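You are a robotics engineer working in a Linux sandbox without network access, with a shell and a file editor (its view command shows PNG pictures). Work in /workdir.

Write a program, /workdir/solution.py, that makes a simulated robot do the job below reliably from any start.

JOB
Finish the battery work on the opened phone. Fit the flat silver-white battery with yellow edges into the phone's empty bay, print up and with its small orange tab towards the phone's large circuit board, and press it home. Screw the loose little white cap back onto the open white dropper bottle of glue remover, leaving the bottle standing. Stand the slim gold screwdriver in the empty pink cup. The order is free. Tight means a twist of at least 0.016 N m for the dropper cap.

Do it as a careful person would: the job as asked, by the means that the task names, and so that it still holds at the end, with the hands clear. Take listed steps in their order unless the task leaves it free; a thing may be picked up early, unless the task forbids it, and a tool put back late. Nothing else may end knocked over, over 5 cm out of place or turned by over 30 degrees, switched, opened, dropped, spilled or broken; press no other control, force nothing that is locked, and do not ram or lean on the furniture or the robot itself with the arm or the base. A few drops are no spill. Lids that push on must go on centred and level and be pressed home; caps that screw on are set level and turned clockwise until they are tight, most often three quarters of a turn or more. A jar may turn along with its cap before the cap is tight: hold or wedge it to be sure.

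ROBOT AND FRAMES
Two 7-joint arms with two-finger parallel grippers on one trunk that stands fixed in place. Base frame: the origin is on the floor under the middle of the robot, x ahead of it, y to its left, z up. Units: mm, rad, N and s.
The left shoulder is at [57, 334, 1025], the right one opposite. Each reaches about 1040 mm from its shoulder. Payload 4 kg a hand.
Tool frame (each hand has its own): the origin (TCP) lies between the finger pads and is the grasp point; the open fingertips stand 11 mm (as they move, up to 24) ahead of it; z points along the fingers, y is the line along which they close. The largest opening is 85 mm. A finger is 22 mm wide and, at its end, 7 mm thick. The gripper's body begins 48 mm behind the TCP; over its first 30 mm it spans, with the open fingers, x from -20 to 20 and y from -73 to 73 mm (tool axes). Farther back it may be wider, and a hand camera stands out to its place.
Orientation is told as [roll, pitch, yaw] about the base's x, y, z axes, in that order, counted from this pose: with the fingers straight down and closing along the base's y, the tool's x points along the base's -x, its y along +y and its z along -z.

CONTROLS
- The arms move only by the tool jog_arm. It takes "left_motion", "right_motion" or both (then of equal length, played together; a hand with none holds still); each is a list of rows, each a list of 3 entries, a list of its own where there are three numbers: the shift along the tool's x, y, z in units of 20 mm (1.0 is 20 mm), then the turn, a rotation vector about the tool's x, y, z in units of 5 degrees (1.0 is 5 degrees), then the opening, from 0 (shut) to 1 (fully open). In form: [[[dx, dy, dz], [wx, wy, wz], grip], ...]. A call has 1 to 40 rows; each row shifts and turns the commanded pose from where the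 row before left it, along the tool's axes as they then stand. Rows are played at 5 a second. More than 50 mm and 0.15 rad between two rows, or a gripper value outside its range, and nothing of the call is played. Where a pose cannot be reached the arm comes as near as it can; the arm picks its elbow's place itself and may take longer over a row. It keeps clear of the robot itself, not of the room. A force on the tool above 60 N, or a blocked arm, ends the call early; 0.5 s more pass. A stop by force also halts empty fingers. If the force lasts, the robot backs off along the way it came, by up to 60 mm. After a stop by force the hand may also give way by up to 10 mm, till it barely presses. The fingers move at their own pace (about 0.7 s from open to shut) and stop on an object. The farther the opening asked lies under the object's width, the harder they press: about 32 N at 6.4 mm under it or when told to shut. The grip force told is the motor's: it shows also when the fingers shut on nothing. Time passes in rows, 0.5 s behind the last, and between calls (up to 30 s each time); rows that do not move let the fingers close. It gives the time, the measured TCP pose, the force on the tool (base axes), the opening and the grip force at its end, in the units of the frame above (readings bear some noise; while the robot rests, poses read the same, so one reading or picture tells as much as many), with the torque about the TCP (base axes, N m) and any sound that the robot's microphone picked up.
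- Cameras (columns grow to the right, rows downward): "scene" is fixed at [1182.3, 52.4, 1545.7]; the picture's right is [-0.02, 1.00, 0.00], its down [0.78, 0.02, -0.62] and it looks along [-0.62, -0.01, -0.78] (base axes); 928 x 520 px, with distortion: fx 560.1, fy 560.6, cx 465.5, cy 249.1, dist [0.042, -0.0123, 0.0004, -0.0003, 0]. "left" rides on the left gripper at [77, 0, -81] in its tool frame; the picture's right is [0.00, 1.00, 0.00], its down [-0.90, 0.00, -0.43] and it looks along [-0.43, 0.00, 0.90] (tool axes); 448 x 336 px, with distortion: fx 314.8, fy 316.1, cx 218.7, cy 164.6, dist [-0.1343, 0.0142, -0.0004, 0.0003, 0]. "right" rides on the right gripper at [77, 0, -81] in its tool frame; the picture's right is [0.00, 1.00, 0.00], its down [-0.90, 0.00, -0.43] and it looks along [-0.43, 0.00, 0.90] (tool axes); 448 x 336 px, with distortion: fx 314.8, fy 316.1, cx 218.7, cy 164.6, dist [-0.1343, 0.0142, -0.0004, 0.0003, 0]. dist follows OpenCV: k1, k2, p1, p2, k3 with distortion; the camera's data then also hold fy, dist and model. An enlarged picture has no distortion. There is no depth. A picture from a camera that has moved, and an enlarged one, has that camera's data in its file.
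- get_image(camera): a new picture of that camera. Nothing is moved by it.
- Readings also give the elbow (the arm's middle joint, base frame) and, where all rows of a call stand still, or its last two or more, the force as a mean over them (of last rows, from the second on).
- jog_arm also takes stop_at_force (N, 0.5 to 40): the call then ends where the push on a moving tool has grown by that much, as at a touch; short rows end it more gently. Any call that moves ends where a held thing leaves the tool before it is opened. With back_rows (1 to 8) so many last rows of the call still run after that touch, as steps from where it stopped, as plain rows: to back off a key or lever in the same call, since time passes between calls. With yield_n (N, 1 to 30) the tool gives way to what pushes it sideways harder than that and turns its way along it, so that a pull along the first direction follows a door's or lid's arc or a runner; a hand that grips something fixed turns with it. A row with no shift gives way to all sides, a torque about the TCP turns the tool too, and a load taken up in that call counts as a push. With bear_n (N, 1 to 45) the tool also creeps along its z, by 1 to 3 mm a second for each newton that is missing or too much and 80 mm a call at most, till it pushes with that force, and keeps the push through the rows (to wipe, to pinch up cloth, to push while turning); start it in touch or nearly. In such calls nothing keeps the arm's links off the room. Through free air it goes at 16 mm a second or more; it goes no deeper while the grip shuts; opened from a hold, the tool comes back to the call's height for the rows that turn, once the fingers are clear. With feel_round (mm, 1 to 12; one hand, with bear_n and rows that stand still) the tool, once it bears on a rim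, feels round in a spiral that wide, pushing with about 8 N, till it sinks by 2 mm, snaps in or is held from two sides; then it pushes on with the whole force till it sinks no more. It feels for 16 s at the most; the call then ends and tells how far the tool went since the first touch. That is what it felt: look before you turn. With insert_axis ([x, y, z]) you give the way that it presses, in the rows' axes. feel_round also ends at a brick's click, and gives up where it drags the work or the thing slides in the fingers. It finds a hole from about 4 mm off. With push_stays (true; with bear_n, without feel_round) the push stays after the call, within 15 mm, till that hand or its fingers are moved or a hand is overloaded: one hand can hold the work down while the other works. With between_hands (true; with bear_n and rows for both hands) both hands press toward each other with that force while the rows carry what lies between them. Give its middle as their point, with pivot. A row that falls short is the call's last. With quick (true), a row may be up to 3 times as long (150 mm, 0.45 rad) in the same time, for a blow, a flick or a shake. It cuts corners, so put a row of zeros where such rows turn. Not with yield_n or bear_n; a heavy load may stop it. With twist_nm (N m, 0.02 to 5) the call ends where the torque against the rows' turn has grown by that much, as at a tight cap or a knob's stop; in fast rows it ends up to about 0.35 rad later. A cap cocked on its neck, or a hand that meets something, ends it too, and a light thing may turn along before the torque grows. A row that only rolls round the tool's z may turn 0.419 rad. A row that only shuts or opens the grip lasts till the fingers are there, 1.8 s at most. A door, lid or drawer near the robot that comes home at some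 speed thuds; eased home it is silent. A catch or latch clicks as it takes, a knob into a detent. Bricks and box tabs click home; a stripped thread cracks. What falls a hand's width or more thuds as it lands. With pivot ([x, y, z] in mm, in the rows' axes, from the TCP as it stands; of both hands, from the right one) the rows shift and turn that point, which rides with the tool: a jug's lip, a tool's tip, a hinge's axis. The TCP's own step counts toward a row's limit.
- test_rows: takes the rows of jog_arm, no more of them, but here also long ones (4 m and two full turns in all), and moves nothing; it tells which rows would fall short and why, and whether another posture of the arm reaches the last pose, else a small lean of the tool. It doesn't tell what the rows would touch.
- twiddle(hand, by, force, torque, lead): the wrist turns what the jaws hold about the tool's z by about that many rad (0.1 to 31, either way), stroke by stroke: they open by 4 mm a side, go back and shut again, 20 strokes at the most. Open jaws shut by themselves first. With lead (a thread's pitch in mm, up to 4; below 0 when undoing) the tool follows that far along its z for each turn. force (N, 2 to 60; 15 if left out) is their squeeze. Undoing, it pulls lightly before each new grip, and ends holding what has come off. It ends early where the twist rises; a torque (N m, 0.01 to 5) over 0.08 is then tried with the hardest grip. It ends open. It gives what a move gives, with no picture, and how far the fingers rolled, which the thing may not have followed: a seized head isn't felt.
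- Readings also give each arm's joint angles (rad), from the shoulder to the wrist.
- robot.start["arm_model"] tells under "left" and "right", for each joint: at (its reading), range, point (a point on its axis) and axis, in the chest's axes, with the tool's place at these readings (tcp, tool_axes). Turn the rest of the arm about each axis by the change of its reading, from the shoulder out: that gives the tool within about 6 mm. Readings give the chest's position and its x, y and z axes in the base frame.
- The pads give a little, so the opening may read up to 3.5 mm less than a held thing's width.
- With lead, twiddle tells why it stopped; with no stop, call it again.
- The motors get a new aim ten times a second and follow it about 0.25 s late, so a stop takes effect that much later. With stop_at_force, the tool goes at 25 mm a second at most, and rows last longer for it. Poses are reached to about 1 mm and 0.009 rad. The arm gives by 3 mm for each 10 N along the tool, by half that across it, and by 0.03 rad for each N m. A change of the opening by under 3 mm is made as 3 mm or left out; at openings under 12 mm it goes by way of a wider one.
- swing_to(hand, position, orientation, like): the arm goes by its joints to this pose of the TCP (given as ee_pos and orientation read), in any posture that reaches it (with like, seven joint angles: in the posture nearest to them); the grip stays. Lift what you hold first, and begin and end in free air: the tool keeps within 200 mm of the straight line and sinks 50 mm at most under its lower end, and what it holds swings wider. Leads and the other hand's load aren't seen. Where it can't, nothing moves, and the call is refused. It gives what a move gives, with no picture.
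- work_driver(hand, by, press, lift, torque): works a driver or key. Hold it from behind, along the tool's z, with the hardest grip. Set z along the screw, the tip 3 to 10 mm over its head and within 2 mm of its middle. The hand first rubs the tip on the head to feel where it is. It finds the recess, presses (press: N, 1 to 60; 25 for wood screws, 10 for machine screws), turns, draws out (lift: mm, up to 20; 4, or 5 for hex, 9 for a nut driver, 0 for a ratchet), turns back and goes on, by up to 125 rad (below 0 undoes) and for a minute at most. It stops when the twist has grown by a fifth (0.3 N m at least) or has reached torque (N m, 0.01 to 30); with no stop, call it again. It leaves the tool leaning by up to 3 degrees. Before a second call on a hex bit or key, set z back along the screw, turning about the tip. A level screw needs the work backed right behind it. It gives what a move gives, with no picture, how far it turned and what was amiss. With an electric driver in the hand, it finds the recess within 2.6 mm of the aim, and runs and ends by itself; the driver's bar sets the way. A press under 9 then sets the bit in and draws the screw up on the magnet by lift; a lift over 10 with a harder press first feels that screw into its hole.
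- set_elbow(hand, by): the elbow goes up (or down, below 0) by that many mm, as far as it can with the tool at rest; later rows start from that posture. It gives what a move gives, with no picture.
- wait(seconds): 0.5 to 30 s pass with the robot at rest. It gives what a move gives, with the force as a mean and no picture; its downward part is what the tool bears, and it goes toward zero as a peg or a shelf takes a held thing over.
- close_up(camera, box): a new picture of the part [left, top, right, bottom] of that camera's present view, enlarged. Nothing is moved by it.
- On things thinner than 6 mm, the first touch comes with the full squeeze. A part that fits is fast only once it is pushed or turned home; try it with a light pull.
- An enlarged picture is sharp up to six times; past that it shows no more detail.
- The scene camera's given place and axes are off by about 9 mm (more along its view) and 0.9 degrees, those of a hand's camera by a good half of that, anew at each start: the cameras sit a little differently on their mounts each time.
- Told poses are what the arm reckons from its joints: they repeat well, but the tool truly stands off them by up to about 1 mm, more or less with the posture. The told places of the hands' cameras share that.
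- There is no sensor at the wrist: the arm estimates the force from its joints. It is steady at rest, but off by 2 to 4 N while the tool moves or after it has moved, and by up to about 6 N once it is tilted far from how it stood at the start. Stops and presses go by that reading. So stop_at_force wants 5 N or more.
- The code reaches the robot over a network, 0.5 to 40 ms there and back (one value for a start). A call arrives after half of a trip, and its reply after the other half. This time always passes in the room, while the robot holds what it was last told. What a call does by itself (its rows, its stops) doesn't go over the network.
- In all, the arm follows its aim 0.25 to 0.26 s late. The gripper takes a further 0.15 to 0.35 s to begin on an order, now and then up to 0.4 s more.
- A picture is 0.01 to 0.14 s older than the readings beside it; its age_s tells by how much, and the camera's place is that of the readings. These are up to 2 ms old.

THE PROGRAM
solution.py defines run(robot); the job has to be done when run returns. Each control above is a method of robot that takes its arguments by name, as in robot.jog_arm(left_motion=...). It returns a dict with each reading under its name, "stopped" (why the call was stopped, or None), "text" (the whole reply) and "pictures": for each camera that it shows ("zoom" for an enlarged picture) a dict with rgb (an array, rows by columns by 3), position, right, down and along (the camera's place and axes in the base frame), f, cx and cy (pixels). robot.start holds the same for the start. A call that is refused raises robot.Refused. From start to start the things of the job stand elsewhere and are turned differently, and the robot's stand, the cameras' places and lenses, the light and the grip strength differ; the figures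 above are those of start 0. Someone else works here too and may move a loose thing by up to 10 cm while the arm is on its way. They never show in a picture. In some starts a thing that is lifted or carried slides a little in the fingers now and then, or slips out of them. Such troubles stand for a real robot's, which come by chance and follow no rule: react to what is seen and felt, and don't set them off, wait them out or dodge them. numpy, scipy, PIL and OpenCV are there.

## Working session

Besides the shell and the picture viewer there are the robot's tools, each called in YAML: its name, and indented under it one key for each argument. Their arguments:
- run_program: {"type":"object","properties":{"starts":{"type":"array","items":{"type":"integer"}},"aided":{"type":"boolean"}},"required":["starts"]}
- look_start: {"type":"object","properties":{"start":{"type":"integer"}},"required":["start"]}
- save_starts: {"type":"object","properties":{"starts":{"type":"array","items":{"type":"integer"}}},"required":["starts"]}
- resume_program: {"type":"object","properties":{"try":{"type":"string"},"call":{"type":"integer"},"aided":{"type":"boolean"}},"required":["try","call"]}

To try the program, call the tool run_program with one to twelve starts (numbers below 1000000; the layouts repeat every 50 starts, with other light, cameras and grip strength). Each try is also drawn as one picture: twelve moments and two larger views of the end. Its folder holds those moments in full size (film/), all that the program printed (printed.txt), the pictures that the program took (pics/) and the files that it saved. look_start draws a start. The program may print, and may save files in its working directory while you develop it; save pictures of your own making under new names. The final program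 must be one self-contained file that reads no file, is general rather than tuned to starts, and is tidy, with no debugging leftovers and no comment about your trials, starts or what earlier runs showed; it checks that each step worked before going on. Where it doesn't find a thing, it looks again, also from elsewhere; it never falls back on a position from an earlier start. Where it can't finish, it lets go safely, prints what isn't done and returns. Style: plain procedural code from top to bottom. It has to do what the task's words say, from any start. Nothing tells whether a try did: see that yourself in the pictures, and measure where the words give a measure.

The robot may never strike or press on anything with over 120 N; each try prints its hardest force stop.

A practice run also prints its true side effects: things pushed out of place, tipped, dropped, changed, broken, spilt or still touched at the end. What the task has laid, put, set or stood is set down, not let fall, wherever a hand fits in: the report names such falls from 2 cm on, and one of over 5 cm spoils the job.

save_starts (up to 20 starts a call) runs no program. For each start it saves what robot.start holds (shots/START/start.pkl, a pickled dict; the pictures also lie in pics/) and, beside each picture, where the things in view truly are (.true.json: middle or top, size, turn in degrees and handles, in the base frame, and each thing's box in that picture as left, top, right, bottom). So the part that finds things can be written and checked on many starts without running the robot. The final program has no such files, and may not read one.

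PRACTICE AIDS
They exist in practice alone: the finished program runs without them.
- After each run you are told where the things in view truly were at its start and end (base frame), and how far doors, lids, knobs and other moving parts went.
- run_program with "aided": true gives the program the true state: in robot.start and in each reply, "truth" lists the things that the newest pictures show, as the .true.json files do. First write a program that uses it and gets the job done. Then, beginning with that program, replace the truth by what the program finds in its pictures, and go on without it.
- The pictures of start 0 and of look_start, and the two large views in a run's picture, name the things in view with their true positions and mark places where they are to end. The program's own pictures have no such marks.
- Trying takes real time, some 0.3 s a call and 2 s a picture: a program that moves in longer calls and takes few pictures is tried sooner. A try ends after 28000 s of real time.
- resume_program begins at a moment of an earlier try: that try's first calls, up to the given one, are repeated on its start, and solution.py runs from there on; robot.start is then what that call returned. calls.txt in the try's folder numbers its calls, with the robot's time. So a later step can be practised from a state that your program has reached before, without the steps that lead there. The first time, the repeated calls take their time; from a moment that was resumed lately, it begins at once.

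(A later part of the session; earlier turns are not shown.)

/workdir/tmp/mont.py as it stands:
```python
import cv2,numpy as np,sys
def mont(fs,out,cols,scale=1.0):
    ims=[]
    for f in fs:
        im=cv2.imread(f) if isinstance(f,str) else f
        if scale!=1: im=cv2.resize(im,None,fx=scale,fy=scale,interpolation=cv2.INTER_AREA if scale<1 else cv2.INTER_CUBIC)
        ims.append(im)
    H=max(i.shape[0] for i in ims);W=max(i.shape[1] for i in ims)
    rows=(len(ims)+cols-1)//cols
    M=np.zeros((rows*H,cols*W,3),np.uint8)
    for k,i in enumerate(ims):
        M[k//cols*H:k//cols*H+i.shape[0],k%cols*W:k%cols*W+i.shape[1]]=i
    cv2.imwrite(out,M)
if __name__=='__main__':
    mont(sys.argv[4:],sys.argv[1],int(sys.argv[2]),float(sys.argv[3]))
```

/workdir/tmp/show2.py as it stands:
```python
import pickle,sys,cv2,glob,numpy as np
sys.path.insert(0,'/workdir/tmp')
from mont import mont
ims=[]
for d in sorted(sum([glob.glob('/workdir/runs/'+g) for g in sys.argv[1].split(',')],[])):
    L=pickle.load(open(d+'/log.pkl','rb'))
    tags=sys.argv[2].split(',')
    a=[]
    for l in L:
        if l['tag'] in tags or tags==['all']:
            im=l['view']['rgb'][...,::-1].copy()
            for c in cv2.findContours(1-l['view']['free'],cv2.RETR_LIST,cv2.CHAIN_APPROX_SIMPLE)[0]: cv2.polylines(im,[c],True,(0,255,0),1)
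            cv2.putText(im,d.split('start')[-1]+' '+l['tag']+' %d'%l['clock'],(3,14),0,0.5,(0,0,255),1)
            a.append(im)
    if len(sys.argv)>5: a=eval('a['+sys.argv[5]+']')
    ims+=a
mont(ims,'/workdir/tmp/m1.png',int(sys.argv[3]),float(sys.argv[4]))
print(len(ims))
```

```bash
cd /workdir && cat tmp/e15.py | head -200; echo ------; ls -la tmp; echo; cat tmp/e14.py | head -150
```

```text
NAMES = ('phone battery', 'opened phone', 'dropper cap', 'glue remover bottle', 'precision screwdriver', 'pen cup')
SEEN = {}
def upd():
    for t in S['last'].get('truth') or []:
        if t['name'] in NAMES and not (t['name'] == 'dropper cap' and t['centre'][0] - S.get('o', [0])[0] > 985):
            old = SEEN.get(t['name'])
            if old and t['name'] != S.get('held') and np.linalg.norm(np.subtract(old['centre'], t['centre'])) > 6:
                print('   MOVED', t['name'], old['centre'], old['yaw'], '->', t['centre'], t['yaw'], t['tilt'], 't', S['last']['clock'], 'tcp', pose(S['h'])[0])
            SEEN[t['name']] = t
def see(robot, h):
    r = robot.get_image(camera=h); S['last']['truth'] = r['truth']; upd()
def C(n): return np.array(SEEN[n]['centre'], float)
def held(tag, h):
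    upd(); t = SEEN[S['held']]; p, R = pose(h); r = S['last']
    print('  ', tag, 'inhand', (R.T @ (C(S['held']) - p)).round(0), t['centre'], t['yaw'], t['tilt'], 'w', r[h + '_gripper_width'], (r['stopped'] or '')[:60], sounds(r) or '', r['clock'])
    return 'left the tool' in (r['stopped'] or '') or r[h + '_gripper_width'] < 3

def run(robot):
    note(robot.start); S['h'] = h = 'right'
    S['o'] = o = np.array(truth(robot, 'opened phone')['centre']) - [851, -37, 772]; upd()
    swing(robot, h, [600, -150, 1050], lean(10, 25, -70))
    viewf(robot, h, np.array([790, -140, 765]) + o, lean(0, 20, -90), 260); see(robot, h)
    S['held'] = 'precision screwdriver'
    for k in range(5):
        sd = C('precision screwdriver'); yaw = SEEN['precision screwdriver']['yaw']
        if np.linalg.norm(sd - o - [775, -153, 767]) > 6 or abs(yaw) > 5: break
        R = lean(yaw, 13 if o[0] > 0 else 7, -90); w = 15
        g = sd + zrot(yaw) @ [0, -47, 0]
        p = g - R[:, 2] * (tip(9) - 4)
        fly(robot, h, p - 70 * R[:, 2], R, w)
        fly(robot, h, p - 10 * R[:, 2], step=12)
        go(robot, h, cmd(h)[0] + 22 * R[:, 2], step=1, stop_at_force=5, tag='')
        p1, R1 = pose(h)
        print('low corner', (p1 + R1 @ [0, -w / 2 - 7, tip(w)]).round(1), 'q4', S['last']['right_joint angles'][3])
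        go(robot, h, cmd(h)[0] - [0, 0, 0.5], still=1, tag='')
        go(robot, h, grip=0, still=4, tag=''); held('grip', h)
        p = cmd(h)[0]
        for d in ([-4, 0, 15], [-4, 25, 25], [-4, 25, 60], [-4, 0, 30], [-4, 25, 30], [-4, 25, 60], [-4, 0, 15], [0, 0, 1.5]):
            go(robot, h, p + d, step=8, still=2, tag='')
            if held(str(d), h): break
        go(robot, h, grip=w, still=3, tag=''); upd()
------
total 4008
drwxr-xr-x 2 agent agent    4096 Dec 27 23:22 .
drwxr-xr-x 8 agent agent    4096 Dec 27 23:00 ..
-rw-r--r-- 1 agent agent    5538 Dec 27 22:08 base.py
-rw-r--r-- 1 agent agent    4753 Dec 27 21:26 cal.py
-rw-r--r-- 1 agent agent    1277 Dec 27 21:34 capl.py
-rw-r--r-- 1 agent agent    3582 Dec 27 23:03 collect.py
-rw-r--r-- 1 agent agent    2180 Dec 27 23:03 devlog.py
-rw-r--r-- 1 agent agent    1379 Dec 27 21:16 e1.py
-rw-r--r-- 1 agent agent    4193 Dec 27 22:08 e10.py
-rw-r--r-- 1 agent agent    2634 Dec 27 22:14 e11.py
-rw-r--r-- 1 agent agent    5364 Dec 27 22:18 e12.py
-rw-r--r-- 1 agent agent    5468 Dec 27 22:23 e13.py
-rw-r--r-- 1 agent agent    2543 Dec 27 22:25 e14.py
-rw-r--r-- 1 agent agent    2539 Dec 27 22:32 e15.py
-rw-r--r-- 1 agent agent    1725 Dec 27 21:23 e2.py
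-rw-r--r-- 1 agent agent    1317 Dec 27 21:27 e3.py
-rw-r--r-- 1 agent agent     979 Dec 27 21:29 e4.py
-rw-r--r-- 1 agent agent    1973 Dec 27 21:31 e5.py
-rw-r--r-- 1 agent agent    1428 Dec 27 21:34 e6.py
-rw-r--r-- 1 agent agent     996 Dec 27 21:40 e7.py
-rw-r--r-- 1 agent agent    1733 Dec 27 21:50 e8.py
-rw-r--r-- 1 agent agent    4651 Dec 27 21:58 e9.py
-rw-r--r-- 1 agent agent  705675 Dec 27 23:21 m1.png
-rw-r--r-- 1 agent agent 3219908 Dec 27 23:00 m2.png
-rw-r--r-- 1 agent agent    1498 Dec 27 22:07 m3.py
-rw-r--r-- 1 agent agent     423 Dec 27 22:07 m4.py
-rw-r--r-- 1 agent agent    3412 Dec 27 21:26 meas.py
-rw-r--r-- 1 agent agent    1065 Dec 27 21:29 meas2.py
-rw-r--r-- 1 agent agent     652 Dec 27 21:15 mont.py
-rw-r--r-- 1 agent agent    1342 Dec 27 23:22 off.py
-rw-r--r-- 1 agent agent     115 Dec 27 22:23 quiet.py
-rw-r--r-- 1 agent agent     375 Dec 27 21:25 show.py
-rw-r--r-- 1 agent agent     804 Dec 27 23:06 show2.py
-rw-r--r-- 1 agent agent     674 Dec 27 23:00 t_lay.py
-rw-r--r-- 1 agent agent    1143 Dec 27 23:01 t_mat.py
-rw-r--r-- 1 agent agent    8278 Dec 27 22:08 vis.py

NAMES = ('phone battery', 'opened phone', 'dropper cap', 'glue remover bottle', 'precision screwdriver', 'pen cup')
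SEEN = {}
def upd():
    for t in S['last'].get('truth') or []:
        if t['name'] in NAMES and not (t['name'] == 'dropper cap' and t['centre'][0] - S.get('o', [0])[0] > 985):
            old = SEEN.get(t['name'])
            if old and t['name'] != S.get('held') and np.linalg.norm(np.subtract(old['centre'], t['centre'])) > 6:
                print('   MOVED', t['name'], old['centre'], old['yaw'], '->', t['centre'], t['yaw'], t['tilt'], 't', S['last']['clock'], 'tcp', pose(S['h'])[0])
            SEEN[t['name']] = t
def see(robot, h):
    r = robot.get_image(camera=h); S['last']['truth'] = r['truth']; upd()
def C(n): return np.array(SEEN[n]['centre'], float)
def held(tag, h):
    upd(); t = SEEN[S['held']]; p, R = pose(h); r = S['last']
    print('  ', tag, 'inhand', (R.T @ (C(S['held']) - p)).round(0), t['centre'], t['yaw'], t['tilt'], 'w', r[h + '_gripper_width'], (r['stopped'] or '')[:60], sounds(r) or '', r['clock'])
    return 'left the tool' in (r['stopped'] or '') or r[h + '_gripper_width'] < 3

def run(robot):
    note(robot.start); S['h'] = h = 'left'
    S['o'] = o = np.array(truth(robot, 'opened phone')['centre']) - [851, -37, 772]; upd()
    swing(robot, 'left', [600, 200, 1000], lean(-10, 25))
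    viewf(robot, h, np.array([830, 60, 765]) + o, lean(0, 38), 330); see(robot, h)
    S['held'] = 'phone battery'
    for k in range(12):
        tilt, ask = [(38, 60.5), (25, 52), (38, 52), (25, 60.5)][k % 4]
        yaw = SEEN['phone battery']['yaw'] + 90
        ba = C('phone battery') - zrot(yaw) @ [5.5, 0, 0]; ba[2] = 763.4
        R = lean(yaw, tilt); g = ba - corner(R, 62.5)
        fly(robot, h, g + [0, 0, 20], R, 76)
        fly(robot, h, g, step=8)
        go(robot, h, grip=ask, still=4, tag='')
        p, Q = pose(h); t0 = S['last']['clock']
        info = 'tilt %d ask %.1f corner %.1f w %.1f F %.0f' % (tilt, ask, (p + corner(Q, 62.5))[2], S['last']['left_gripper_width'], S['last']['left_finger_force'])
        for d in ([0, 0, 28], [0, 15, 28], [0, 0, 28], [0, 0, 0.5]):
            r = go(robot, h, g + d, still=3, step=8, tag=''); upd()
            p, Q = pose(h)
            info += ' | %s %s' % ((C('phone battery') - p - corner(Q, 62.5))[2].round(0), SEEN['phone battery']['tilt'])
            if r['stopped']:
                info += ' LOST %.1f %s' % (r['clock'] - t0, r['stopped'][:20]); break
        print(info)
        go(robot, h, grip=76, still=3, tag=''); upd()
```

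View /workdir/start0/pics/000_scene.png

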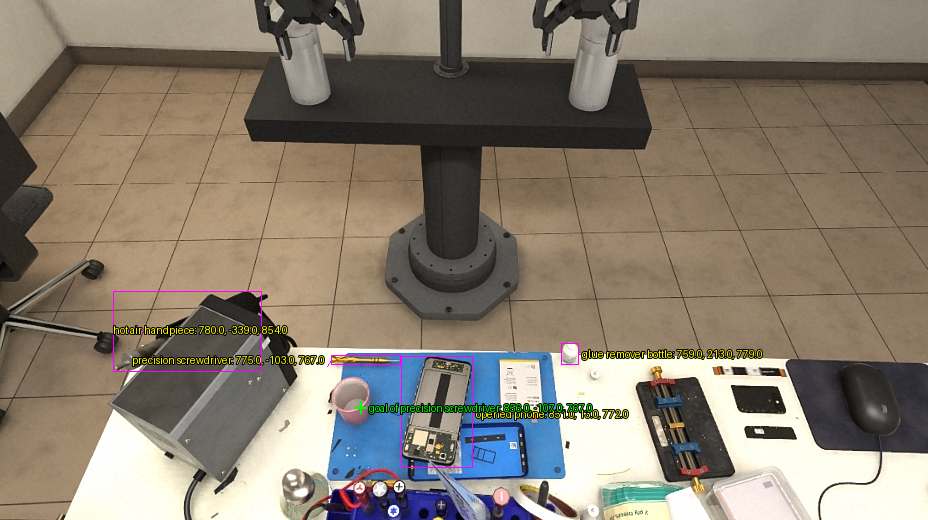

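```bash
cd /workdir && cat tmp/base.py; echo -------; sed -n 15,200p tmp/e13.py; echo -------; sed -n 15,200p tmp/e12.py
```

```text
import math
import pickle
import numpy as np
import cv2
from scipy.spatial.transform import Rotation as Rot
from scipy.optimize import least_squares

R0 = np.diag([-1.0, 1.0, -1.0])
UP = np.array([0.0, 0.0, 1.0])
def unit(v):
    v = np.asarray(v, float)
    return v / np.linalg.norm(v)
def rot(v):
    return Rot.from_rotvec(v).as_matrix()
def rotvec(R):
    return Rot.from_matrix(R).as_rotvec()
def from_rpy(o):
    return Rot.from_euler('xyz', o).as_matrix() @ R0
def to_rpy(R):
    return [float(a) for a in Rot.from_matrix(R @ R0).as_euler('xyz')]
def lean(heading, tilt, roll=0.0):
    """fingers lean by tilt (deg) towards heading (deg), camera on top"""
    h, t = math.radians(heading), math.radians(tilt)
    return rot([0, 0, h]) @ rot([0, -t, 0]) @ np.diag([1.0, -1.0, -1.0]) @ rot([0, 0, math.radians(roll)])
S = {}
def note(r):
    S['last'] = r
    return r
def pose(h):
    r = S['last']
    return np.array(r[h + '_ee_pos'], float), from_rpy(r[h + '_orientation'])
def rows_between(p0, Ra, p1, Rb, grip, step=25.0, turn=0.12):
    w = rotvec(Ra.T @ Rb)
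    n = max(1, int(math.ceil(max(np.linalg.norm(p1 - p0) / step, np.linalg.norm(w) / turn))))
    rows = []
    for i in range(n):
        Ri = Ra @ rot(w * i / n)
        rows.append([list(Ri.T @ (p1 - p0) / n / 20.0), list(np.degrees(w / n) / 5.0), grip])
    return rows
CMD = {}
def cmd(h):
    return CMD.get(h) or pose(h)
def say(tag, h, p=None, R=None):
    r = S['last']; q, Rq = pose(h)
    if p is None: p, R = cmd(h)
    ex = {k: v for k, v in r.items() if not k.startswith(('left', 'right', 'chest', 'stopped')) and k not in ('text', 'pictures', 'truth', 'clock', 'stopped')}
    print(tag, np.round(q, 1), 'e', np.round(q - p, 1), np.round(np.degrees(rotvec(Rq @ R.T)), 1), (r['stopped'] or '')[:110], 'F', r[h + '_ft_force'], 'T', r[h + '_ft_torque'], 'w', r[h + '_gripper_width'], r[h+'_finger_force'], 'q6', r[h + '_joint angles'][5], 't', r['clock'], ex or '')
def go(robot, h, p=None, R=None, grip=None, step=25.0, turn=0.12, tag='go', still=0, **kw):
    p0, Ra = cmd(h)
    if R is None: R = Ra
    p = p0 if p is None else np.array(p, float)
    if grip is not None: S[h] = grip / 85.0
    rows = rows_between(p0, Ra, p, R, S.get(h, 1.0), step, turn) + [[[0, 0, 0], [0, 0, 0], S.get(h, 1.0)]] * still
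    for i in range(0, len(rows), 40):
        r = note(robot.jog_arm(**{h + '_motion': rows[i:i + 40]}, **kw))
        if r['stopped']: break
    CMD[h] = pose(h) if r['stopped'] else (p, R)
    if tag: say(tag, h, p, R)
    return r
def settle(robot, h, p, R=None, tol=0.35, tries=8):
    p = np.array(p, float)
    go(robot, h, p, R, tag='', still=1)
    for i in range(tries):
        e = p - pose(h)[0]
        if np.linalg.norm(e) < tol: break
        go(robot, h, cmd(h)[0] + 0.6 * e, tag='', still=1)
    say('settle %d' % i, h, p, cmd(h)[1])
def swing(robot, h, p, R, like=None):
    kw = {} if like is None else {'like': list(like)}
    r = note(robot.swing_to(hand=h, position=[float(a) for a in p], orientation=to_rpy(R), **kw))
    CMD[h] = (np.array(p, float), R)
    say('swing', h)
    return r
def tip(w):
    return 11 + math.sqrt(57.5 ** 2 - (w / 2 - 5.5) ** 2) - 44
def corner(R, w):
    return R @ [-11.0, 0, tip(w)]
LOG = []
def snap(robot, cam, box=None, tag=''):
    r = robot.get_image(camera=cam) if box is None else robot.close_up(camera=cam, box=[int(b) for b in box])
    pic = r['pictures'][cam if box is None else 'zoom']
    LOG.append(dict(tag=tag, cam=cam, box=box, pic=pic, last={k: v for k, v in S['last'].items() if k != 'pictures'}, truth=r.get('truth')))
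    return pic
def dump():
    pickle.dump(LOG, open('log.pkl', 'wb'))
def project(pic, P):
    d = np.asarray(P, float) - pic['position']
    z = d @ pic['along']
    x, y = d @ pic['right'] / z, d @ pic['down'] / z
    if 'dist' in pic:
        k1, k2, p1, p2, _ = pic['dist']
        r2 = x * x + y * y
        g = 1 + k1 * r2 + k2 * r2 * r2
        x, y = x * g + 2 * p1 * x * y + p2 * (r2 + 2 * x * x), y * g + p1 * (r2 + 2 * y * y) + 2 * p2 * x * y
    return np.stack([pic['cx'] + pic['f'] * x, pic['cy'] + pic.get('fy', pic['f']) * y], -1)
CAM_AT = np.array([77.0, 0.0, -81.0]); CAM_ALONG = unit([-0.43, 0, 0.9])
def view(robot, h, target, R, dist, **kw):
    p = np.asarray(target, float) - dist * R @ CAM_ALONG - R @ CAM_AT
    return go(robot, h, p, R, **kw)
def zs(robot, cam, pic, P, half, tag=''):
    u = project(pic, P)
    H, W = pic['rgb'].shape[:2]
    hh = half * H / W
    u = np.clip(u, [half, hh], [W - half, H - hh])
    return snap(robot, cam, [u[0] - half, u[1] - hh, u[0] + half, u[1] + hh], tag)
def truth(robot, name, r=None):
    T = (r or robot.start)['truth']
    L = [t for t in T if t['name'] == name]
    return L[0] if L else None

def fly(robot, h, p=None, R=None, grip=None, tag='', **kw):
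    p0, Ra = cmd(h)
    p = p0 if p is None else np.array(p, float)
    R = Ra if R is None else R
    for i in range(3):
        r = go(robot, h, p, R, grip, tag=tag, still=2, **kw)
        q, Q = pose(h)
        if r['stopped'] or (np.linalg.norm(q - p) < 3.5 and np.linalg.norm(rotvec(Q @ R.T)) < 0.025): break
        say('SHORT', h, p, R); print(r['text'][:300])
        CMD[h] = (q, Q)
    return r
def viewf(robot, h, target, R, dist, **kw):
    return fly(robot, h, np.asarray(target, float) - dist * R @ CAM_ALONG - R @ CAM_AT, R, **kw)
def sounds(r):
    return {k: v for k, v in r.items() if not k.startswith(('left', 'right', 'chest', 'stopped')) and k not in ('text', 'pictures', 'truth', 'clock', 'stopped')}
-------
    print('  ', tag, 'inhand', (R.T @ (C(S['held']) - p)).round(0), t['centre'], t['yaw'], t['tilt'], 'w', r[h + '_gripper_width'], (r['stopped'] or '')[:60], sounds(r) or '', r['clock'])
    return 'left the tool' in (r['stopped'] or '') or r[h + '_gripper_width'] < 3
def run(robot):
    note(robot.start); S['h'] = 'left'
    S['o'] = np.array(truth(robot, 'opened phone')['centre']) - [851, -37, 772]; upd()
    swing(robot, 'left', [600, 200, 1000], lean(-10, 25))
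    for f in (cap, battery):
        S['held'] = None
        f(robot)
def battery(robot):
    h = 'left'; o = S['o']
    viewf(robot, h, np.array([830, 60, 765]) + o, lean(0, 38), 330); see(robot, h)
    for i in range(2):
        yaw = SEEN['phone battery']['yaw'] + 90
        ba = C('phone battery') - zrot(yaw) @ [5.5, 0, 0]; ba[2] = 763.4
        R = lean(yaw, 38); g = ba - corner(R, 62.5)
        fly(robot, h, g + [0, 0, 20], R, 76); c = C('phone battery'); see(robot, h)
        if np.linalg.norm(c - C('phone battery')) < 3: break
    fly(robot, h, g, step=8)
    go(robot, h, grip=52, still=4, tag=''); S['held'] = 'phone battery'; held('grip', h)
    go(robot, h, g + [0, 0, 30], still=2, step=8, tag='')
    if not held('lift', h):
        t = C('opened phone') + [-13, 1, 25]; R = lean(-9, 41)
        for a in (0.5, 1):
            go(robot, h, (1 - a) * (g + [0, 0, 30]) + a * (t - corner(R, 62.5)), R, step=12, still=2, tag='')
            if held('carry', h): break
        else:
            see(robot, h)
            go(robot, h, cmd(h)[0] - [0, 0, 28], step=2, stop_at_force=5, tag=''); held('down', h)
    go(robot, h, grip=72, still=3, tag=''); held('open', h)
    fly(robot, h, cmd(h)[0] + [0, 0, 80])
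def cap(robot):
    h = 'left'; o = S['o']
    viewf(robot, h, np.array([820, 200, 765]) + o, lean(-8, 38), 300); see(robot, h)
    for i in range(2):
        c = C('dropper cap'); c[2] = SEEN['dropper cap']['foot_top_z'][0] - 0.5
        R = lean(-8, 35); fw = unit([R[0, 2], R[1, 2], 0])
        g = c + [0, 0, 2.0] - 0.5 * fw - corner(R, 13)
        fly(robot, h, g + [0, 0, 45], R, 28); c0 = C('dropper cap'); see(robot, h)
        if np.linalg.norm(c0 - C('dropper cap')) < 3: break
    fly(robot, h, g, step=8)
    go(robot, h, grip=0, still=4, tag=''); S['held'] = 'dropper cap'; held('grip', h)
    off = c - pose(h)[0]
    go(robot, h, g + [0, 0, 52], step=8, still=2, tag='')
    if not held('lift', h):
        b = C('glue remover bottle'); b[2] = 759.5
        go(robot, h, b + [0, 0, 50] - off, step=12, still=2, tag='')
        if not held('carry', h):
            see(robot, h); settle(robot, h, b + [0, 0, 47] - off); held('settled', h)
            go(robot, h, cmd(h)[0] - [0, 0, 16], step=1, stop_at_force=5, tag=''); held('down', h)
    go(robot, h, grip=28, still=3, tag=''); held('open', h)
    fly(robot, h, cmd(h)[0] + [0, 0, 80])
def driver(robot):
    h = S['h'] = 'right'; o = S['o']
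    swing(robot, h, [600, -150, 1050], lean(10, 25, -70))
    viewf(robot, h, np.array([790, -140, 765]) + o, lean(0, 20, -90), 260); see(robot, h)
    for i in range(2):
        sd = C('precision screwdriver'); yaw = SEEN['precision screwdriver']['yaw']
        R = lean(yaw, 13, -90); w = 16
        g = sd + zrot(yaw) @ [0, -36, 0]
        p = g - R[:, 2] * (tip(9) - 1.5)
        fly(robot, h, p - 70 * R[:, 2], R, w); see(robot, h)
        if np.linalg.norm(sd - C('precision screwdriver')) < 3: break
    fly(robot, h, p - 10 * R[:, 2], step=12)
    go(robot, h, cmd(h)[0] + 22 * R[:, 2], step=1, stop_at_force=5, tag='')
    p1, R1 = pose(h)
    print('low corner', (p1 + R1 @ [0, -w / 2 - 7, tip(w)]).round(1), 'q4', S['last']['right_joint angles'][3])
    go(robot, h, cmd(h)[0] - [0, 0, 1.5], still=1, tag='')
    go(robot, h, grip=0, still=4, tag=''); S['held'] = 'precision screwdriver'; held('grip', h)
    go(robot, h, cmd(h)[0] - 20 * R[:, 2], step=5, still=2, tag='')
    if held('lift', h): return
    go(robot, h, cmd(h)[0] + [-30, 0, 80], step=12, still=2, tag='')
    if held('lift', h): return
    cup = C('pen cup'); cup[2] = 767
    tipv = np.array([89.0, 0, tip(9) - 1.5])
    R = lean(12, 65, 180); fw = unit([R[0, 2], R[1, 2], 0])
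    go(robot, h, cup + [0, 0, 80] - R @ tipv, R, step=12, turn=0.08, still=2, tag='')
    if held('over', h): return
    go(robot, h, cup + [0, 0, 6] - 12 * fw - R @ tipv, step=8, still=2, tag=''); held('in', h)
    go(robot, h, cmd(h)[0] - [0, 0, 14], step=1, stop_at_force=5, tag=''); held('down', h)
    go(robot, h, grip=30, still=4, tag=''); held('open', h)
    go(robot, h, cmd(h)[0] - 50 * R[:, 2], still=4, tag=''); held('back', h)
-------
    print('  ', tag, 'inhand', (R.T @ (C(S['held']) - p)).round(0), t['centre'], t['yaw'], t['tilt'], 'w', r[h + '_gripper_width'], (r['stopped'] or '')[:60], sounds(r) or '', r['clock'])
    return 'left the tool' in (r['stopped'] or '') or r[h + '_gripper_width'] < 3
def run(robot):
    note(robot.start); S['h'] = 'left'; upd()
    S['o'] = np.array(truth(robot, 'opened phone')['centre']) - [851, -37, 772]
    for f in (battery, cap, driver):
        S['held'] = None
        f(robot)
def battery(robot):
    h = 'left'; o = S['o']
    swing(robot, h, [600, 200, 1000], lean(-10, 25))
    viewf(robot, h, np.array([830, 60, 765]) + o, lean(0, 38), 330); see(robot, h)
    for i in range(2):
        yaw = SEEN['phone battery']['yaw'] + 90
        ba = C('phone battery') - zrot(yaw) @ [5.5, 0, 0]; ba[2] = 763.4
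        R = lean(yaw, 38); g = ba - corner(R, 62.5)
        fly(robot, h, g + [0, 0, 20], R, 76); c = C('phone battery'); see(robot, h)
        if np.linalg.norm(c - C('phone battery')) < 3: break
    fly(robot, h, g, step=8)
    go(robot, h, grip=52, still=4, tag=''); S['held'] = 'phone battery'; held('grip', h)
    go(robot, h, g + [0, 0, 30], still=2, step=8, tag='')
    if not held('lift', h):
        t = C('opened phone') + [-13, 1, 25]; R = lean(-9, 41)
        for a in (0.5, 1):
            go(robot, h, (1 - a) * (g + [0, 0, 30]) + a * (t - corner(R, 62.5)), R, step=12, still=2, tag='')
            if held('carry', h): break
        else:
            see(robot, h)
            go(robot, h, cmd(h)[0] - [0, 0, 28], step=2, stop_at_force=5, tag=''); held('down', h)
    go(robot, h, grip=72, still=3, tag=''); held('open', h)
    fly(robot, h, cmd(h)[0] + [0, 0, 80])
def cap(robot):
    h = 'left'; o = S['o']
    viewf(robot, h, np.array([820, 200, 765]) + o, lean(-8, 38), 300); see(robot, h)
    for i in range(2):
        c = C('dropper cap'); c[2] = SEEN['dropper cap']['foot_top_z'][0] - 0.5
        R = lean(-8, 35); fw = unit([R[0, 2], R[1, 2], 0])
        g = c + [0, 0, 2.0] - 0.5 * fw - corner(R, 13)
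        fly(robot, h, g + [0, 0, 45], R, 28); c0 = C('dropper cap'); see(robot, h)
        if np.linalg.norm(c0 - C('dropper cap')) < 3: break
    fly(robot, h, g, step=8)
    go(robot, h, grip=0, still=4, tag=''); S['held'] = 'dropper cap'; held('grip', h)
    off = c - pose(h)[0]
    go(robot, h, g + [0, 0, 52], step=8, still=2, tag='')
    if not held('lift', h):
        b = C('glue remover bottle'); b[2] = 759.5
        go(robot, h, b + [0, 0, 50] - off, step=12, still=2, tag='')
        if not held('carry', h):
            see(robot, h)
            go(robot, h, cmd(h)[0] - [0, 0, 16], step=1, stop_at_force=5, tag=''); held('down', h)
    go(robot, h, grip=28, still=3, tag=''); held('open', h)
    fly(robot, h, cmd(h)[0] + [0, 0, 80])
    fly(robot, h, [550, 300, 1000])
def driver(robot):
    h = S['h'] = 'right'; o = S['o']
    swing(robot, h, [600, -150, 1050], lean(10, 25, -70))
    viewf(robot, h, np.array([790, -140, 765]) + o, lean(0, 20, -90), 260); see(robot, h)
    for i in range(2):
        sd = C('precision screwdriver'); yaw = SEEN['precision screwdriver']['yaw']
        R = lean(yaw, 13, -90); w = 16
        g = sd + zrot(yaw) @ [0, -36, 0]
        p = g - R[:, 2] * (tip(9) - 1.5)
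        fly(robot, h, p - 70 * R[:, 2], R, w); see(robot, h)
        if np.linalg.norm(sd - C('precision screwdriver')) < 3: break
    fly(robot, h, p - 10 * R[:, 2], step=12)
    go(robot, h, cmd(h)[0] + 22 * R[:, 2], step=1, stop_at_force=5, tag='')
    p1, R1 = pose(h)
    print('low corner', (p1 + R1 @ [0, -w / 2 - 7, tip(w)]).round(1), 'q4', S['last']['right_joint angles'][3])
    go(robot, h, cmd(h)[0] - [0, 0, 1.5], still=1, tag='')
    go(robot, h, grip=0, still=4, tag=''); S['held'] = 'precision screwdriver'; held('grip', h)
    go(robot, h, cmd(h)[0] - 20 * R[:, 2], step=5, still=2, tag='')
    if held('lift', h): return
    go(robot, h, cmd(h)[0] + [-30, 0, 80], step=12, still=2, tag='')
    if held('lift', h): return
    cup = C('pen cup'); cup[2] = 767
    tipv = np.array([89.0, 0, tip(9) - 1.5])
    R = lean(12, 65, 180); fw = unit([R[0, 2], R[1, 2], 0])
    go(robot, h, cup + [0, 0, 80] - R @ tipv, R, step=12, turn=0.08, still=2, tag='')
    if held('over', h): return
    go(robot, h, cup + [0, 0, 6] - 12 * fw - R @ tipv, step=8, still=2, tag=''); held('in', h)
    go(robot, h, cmd(h)[0] - [0, 0, 14], step=1, stop_at_force=5, tag=''); held('down', h)
    go(robot, h, grip=30, still=4, tag=''); held('open', h)
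    go(robot, h, cmd(h)[0] - 50 * R[:, 2], still=4, tag=''); held('back', h)
```

```bash
cd /workdir && cat tmp/e10.py; echo ------; cat tmp/t_lay.py; python tmp/t_lay.py | head -50
```

```text
def calib(robot, o):
    h = 'left'; pics = []
    for T, hd, tl, rl, d in [((830, 40), -10, 35, 0, 260), ((830, 150), 15, 45, 0, 220), ((820, 70), -20, 25, 45, 190), ((830, -40), -45, 40, 0, 220), ((830, 60), -20, 70, 0, 200), ((830, 100), -20, 45, -45, 300)]:
        viewf(robot, h, np.array([*T, 765]) + o, lean(hd, tl, rl), d)
        pics.append(snap(robot, h, tag='cal'))
    MOUNT[h] = calibrate(pics, np.array([830, 40]) + o[:2], verbose=1)[0]
def run(robot):
    try: run1(robot)
    finally: dump()
def run1(robot):
    note(robot.start); h = 'left'
    o = np.array(truth(robot, 'opened phone')['centre']) - [851, -37, 772]
    swing(robot, h, [600, 200, 1000], lean(-10, 25))
    calib(robot, o)
    ph, Rp = np.array([838.4, -35.9, 769.0]) + o, zrot(-9) @ rot([0, -0.063, 0])
    viewf(robot, h, ph, lean(-9, 42), 175)
    q = look(robot, h, ph, 110, 'phone')
    ph, Rp, _ = fit_edges([q], strip_model, lightness, ph, Rp, [5, 5, 5, .005, .1, .1], [3, 1.5, 0.7, 0.5], verbose=True)
    ba, Rb = np.array([810, 85, 767.]) + o, np.eye(3)
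    viewf(robot, h, ba, lean(0, 38), 175)
    q = look(robot, h, ba, 110, 'bat')
    ba, Rb, _ = fit_edges([q], bands_model, not_yellow, ba, Rb, [5, 5, .5, .01, .01, .1], [3, 1.5, 0.7, 0.5], verbose=True)
    R = lean(math.degrees(math.atan2(Rb[1, 0], Rb[0, 0])), 38)
    fly(robot, h, ba + [0, 0, 8] - corner(R, 76), R, 76)
    go(robot, h, ba + [0, 0, -12] - corner(R, 76), step=1, stop_at_force=5, tag='')
    floor = (pose(h)[0] + corner(pose(h)[1], S['last']['left_gripper_width']))[2]
    print('mat', floor, 'battery top', ba[2])
    g = np.array([ba[0], ba[1], floor + 0.8]) + Rb @ [1.5, 0, 0] - corner(R, 62.5)
    settle(robot, h, g, R)
    go(robot, h, grip=52, still=4)
    p, Rm = pose(h)
    q = look(robot, h, ba + [15, 0, 0], 80, 'held')
    b1, R1, _ = fit_edges([q], bands_model, not_yellow, ba, Rb, [3, 3, .3, .01, .01, .1], [3, 1.5, 0.7, 0.5], verbose=True)
    print('in hand', Rm.T @ (b1 - p), np.degrees(Rot.from_matrix(Rm.T @ R1).as_euler('xyz')))
    hb, hR = Rm.T @ (b1 - p), Rm.T @ R1
    r = go(robot, h, g + [0, 0, 18], still=2, step=8)
    if r['stopped']: return
    Rt = Rp @ hR.T
    seat = ph + Rp @ [-1.45, 0, 4.0]
    r = go(robot, h, seat + Rp[:, 2] * 12 - Rt @ hb, Rt, still=2, step=12)
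    if r['stopped']: return
    p, Rm = pose(h)
    q = look(robot, h, seat + [15, 0, 14], 80, 'held')
    b1, R1, _ = fit_edges([q], bands_model, not_yellow, p + Rm @ hb, Rm @ hR, [3, 3, 0.3, .01, .05, .1], [3, 1.5, 0.7, 0.5], verbose=True)
    print('in hand', Rm.T @ (b1 - p), np.degrees(Rot.from_matrix(Rm.T @ R1).as_euler('xyz')))
    settle(robot, h, seat + Rp[:, 2] * 7 - Rt @ hb)
    go(robot, h, cmd(h)[0] - Rp[:, 2] * 12, step=0.7, stop_at_force=5)
    print('battery rel seat', Rp.T @ (pose(h)[0] + pose(h)[1] @ hb - seat))
    look(robot, h, seat + [15, 0, 0], 80, 'held')
    r = go(robot, h, grip=72, still=3)
    viewf(robot, h, ph, lean(-9, 42), 175)
    q = look(robot, h, ph, 110, 'held')
    b1, R1, _ = fit_edges([q], bands_model, not_yellow, seat, Rp, [5, 5, 5, .1, .1, .1], [3, 1.5, 0.7, 0.5], verbose=True)
    print('battery rel seat', Rp.T @ (b1 - seat), np.degrees(rotvec(Rp.T @ R1)), truth(robot, 'phone battery', S['last']))
    R = lean(-9, 42)
    fly(robot, h, seat + [0, 0, 10] - corner(R, 0), R, 0)
    go(robot, h, cmd(h)[0] - [0, 0, 16], step=1, stop_at_force=5, tag='')
    print('touch', (pose(h)[0] + corner(pose(h)[1], 0) - seat))
    for f in (8, 15, 22, 30, 38):
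        r = note(robot.jog_arm(left_motion=[[[0, 0, 0], [0, 0, 0], 0]] * 10, bear_n=f, insert_axis=list(R.T @ -Rp[:, 2]), push_stays=True))
        print('   ', f, (pose(h)[0] + corner(pose(h)[1], 0) - seat).round(2), r['left_ft_force'], r['stopped'], sounds(r), r['clock'])
    CMD[h] = pose(h)
    go(robot, h, pose(h)[0] + [0, 0, 45], step=5, still=2)
    CMD[h] = pose(h)
    viewf(robot, h, ph, lean(-9, 42), 175, grip=85)
    q = look(robot, h, ph, 110, 'held')
    b1, R1, _ = fit_edges([q], bands_model, not_yellow, seat, Rp, [5, 5, 5, .1, .1, .1], [3, 1.5, 0.7, 0.5], verbose=True)
    print('battery rel seat', Rp.T @ (b1 - seat), np.degrees(rotvec(Rp.T @ R1)), truth(robot, 'phone battery', S['last']))
------
import json,numpy as np,glob
for k in range(40):
    T={}
    for f in glob.glob(f'shots/{k}/pics/*.true.json'):
        for t in json.load(open(f))['things']:
            if t['name']=='dropper cap' and 'opened phone' in T and t['centre'][0]-T['opened phone']['centre'][0]>100: continue
            T.setdefault(t['name'],t)
    o=np.array(T['opened phone']['centre'])-[851,-37,772]
    f=lambda n:(np.array(T[n].get('centre',T[n].get('top')))-o).astype(int)[:2].tolist() if n in T else None
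    print(k,o.astype(int).tolist(),'bottle',f('glue remover bottle'),'cup',f('cup') or f('pen cup'),'cap',f('dropper cap'),'bat',f('phone battery'),'sd',f('precision screwdriver'))
0 [0, 50, 0] bottle [759, 163] cup [856, -157] cap None bat None sd [775, -153]
1 [0, 0, 0] bottle [864, 225] cup [825, -160] cap [790, 200] bat None sd [775, -153]
2 [50, -50, 0] bottle [894, 200] cup [857, -143] cap [790, 200] bat None sd [775, -153]
3 [50, -50, 0] bottle [859, 224] cup [825, -160] cap None bat None sd [775, -153]
4 [0, 0, 0] bottle [848, 195] cup [825, -160] cap None bat None sd [775, -153]
5 [0, 50, 0] bottle [894, 190] cup [825, -160] cap [790, 200] bat [817, 85] sd [775, -153]
6 [-50, 0, 0] bottle [841, 182] cup [825, -160] cap None bat None sd [775, -153]
7 [50, 0, 0] bottle [862, 230] cup [825, -160] cap [790, 200] bat [817, 85] sd [775, -153]
8 [0, 50, 0] bottle [852, 173] cup [858, -154] cap [790, 200] bat [817, 85] sd [775, -153]
9 [0, 0, 0] bottle [838, 231] cup [825, -160] cap [790, 200] bat [817, 85] sd [775, -153]
10 [0, -50, 0] bottle [890, 214] cup [825, -160] cap [790, 200] bat [817, 85] sd [775, -153]
11 [0, 50, 0] bottle [845, 230] cup [825, -160] cap [790, 200] bat [817, 85] sd [775, -153]
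12 [0, 50, 0] bottle [864, 225] cup [825, -160] cap None bat None sd [775, -153]
13 [-50, 0, 0] bottle [812, 157] cup [825, -160] cap [790, 200] bat [817, 85] sd [775, -153]
14 [0, 0, 0] bottle [885, 179] cup [862, -160] cap [790, 200] bat None sd [775, -153]
15 [50, 0, 0] bottle [838, 213] cup [825, -160] cap [790, 200] bat None sd [775, -153]
16 [-50, -50, 0] bottle [772, 235] cup [861, -152] cap [790, 200] bat [817, 85] sd [775, -153]
17 [0, -50, 0] bottle [826, 219] cup [825, -160] cap [790, 200] bat [817, 85] sd [775, -153]
18 [50, 50, 0] bottle [847, 192] cup [825, -160] cap [790, 200] bat None sd [775, -153]
19 [0, 0, 0] bottle [888, 180] cup [825, -160] cap [790, 200] bat None sd [775, -153]
20 [-50, 50, 0] bottle [856, 211] cup [825, -160] cap None bat None sd [775, -153]
21 [-50, 0, 0] bottle [775, 233] cup [825, -160] cap [790, 200] bat None sd [775, -153]
22 [50, 0, 0] bottle [840, 204] cup [825, -160] cap None bat None sd [775, -153]
23 [0, 0, 0] bottle [888, 170] cup [825, -160] cap [790, 200] bat [817, 85] sd [775, -153]
24 [0, 0, 0] bottle [779, 165] cup [825, -160] cap [790, 200] bat None sd [775, -153]
25 [0, -50, 0] bottle [885, 225] cup [825, -160] cap [790, 200] bat [817, 85] sd [775, -153]
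26 [-50, 0, 0] bottle [893, 215] cup [825, -160] cap [790, 200] bat None sd [775, -153]
27 [0, 0, 0] bottle [855, 234] cup [842, -158] cap [790, 200] bat [817, 85] sd [775, -153]
28 [0, 0, 0] bottle [842, 198] cup [867, -142] cap [790, 200] bat [817, 85] sd [775, -153]
29 [50, -50, 0] bottle [865, 174] cup [825, -160] cap [790, 200] bat [817, 85] sd [775, -153]
30 [0, 0, 0] bottle [858, 188] cup [825, -160] cap None bat None sd [775, -153]
31 [0, -50, 0] bottle [862, 182] cup [833, -151] cap None bat None sd [775, -153]
32 [-50, 0, 0] bottle [870, 200] cup [847, -150] cap [790, 200] bat None sd [775, -153]
33 [0, 0, 0] bottle [842, 208] cup [845, -148] cap [790, 200] bat [817, 85] sd [775, -153]
34 [50, 0, 0] bottle [887, 203] cup [835, -146] cap [790, 200] bat [817, 85] sd [775, -153]
35 [0, -50, 0] bottle [762, 254] cup [852, -157] cap [790, 200] bat [817, 85] sd [775, -153]
36 [50, 50, 0] bottle [794, 157] cup [848, -148] cap None bat None sd [775, -153]
37 [0, 0, 0] bottle [821, 197] cup [855, -150] cap [790, 200] bat [817, 85] sd [775, -153]
38 [-50, -50, 0] bottle [841, 196] cup [825, -160] cap None bat None sd [775, -153]
39 [50, -50, 0] bottle [855, 171] cup [825, -160] cap None bat None sd [775, -153]
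```

```bash
cd /workdir && python tmp/show2.py "019_start3,019_start13" cal,mat,wide,battery,phone,wider 7 0.62
```

```text
30
```

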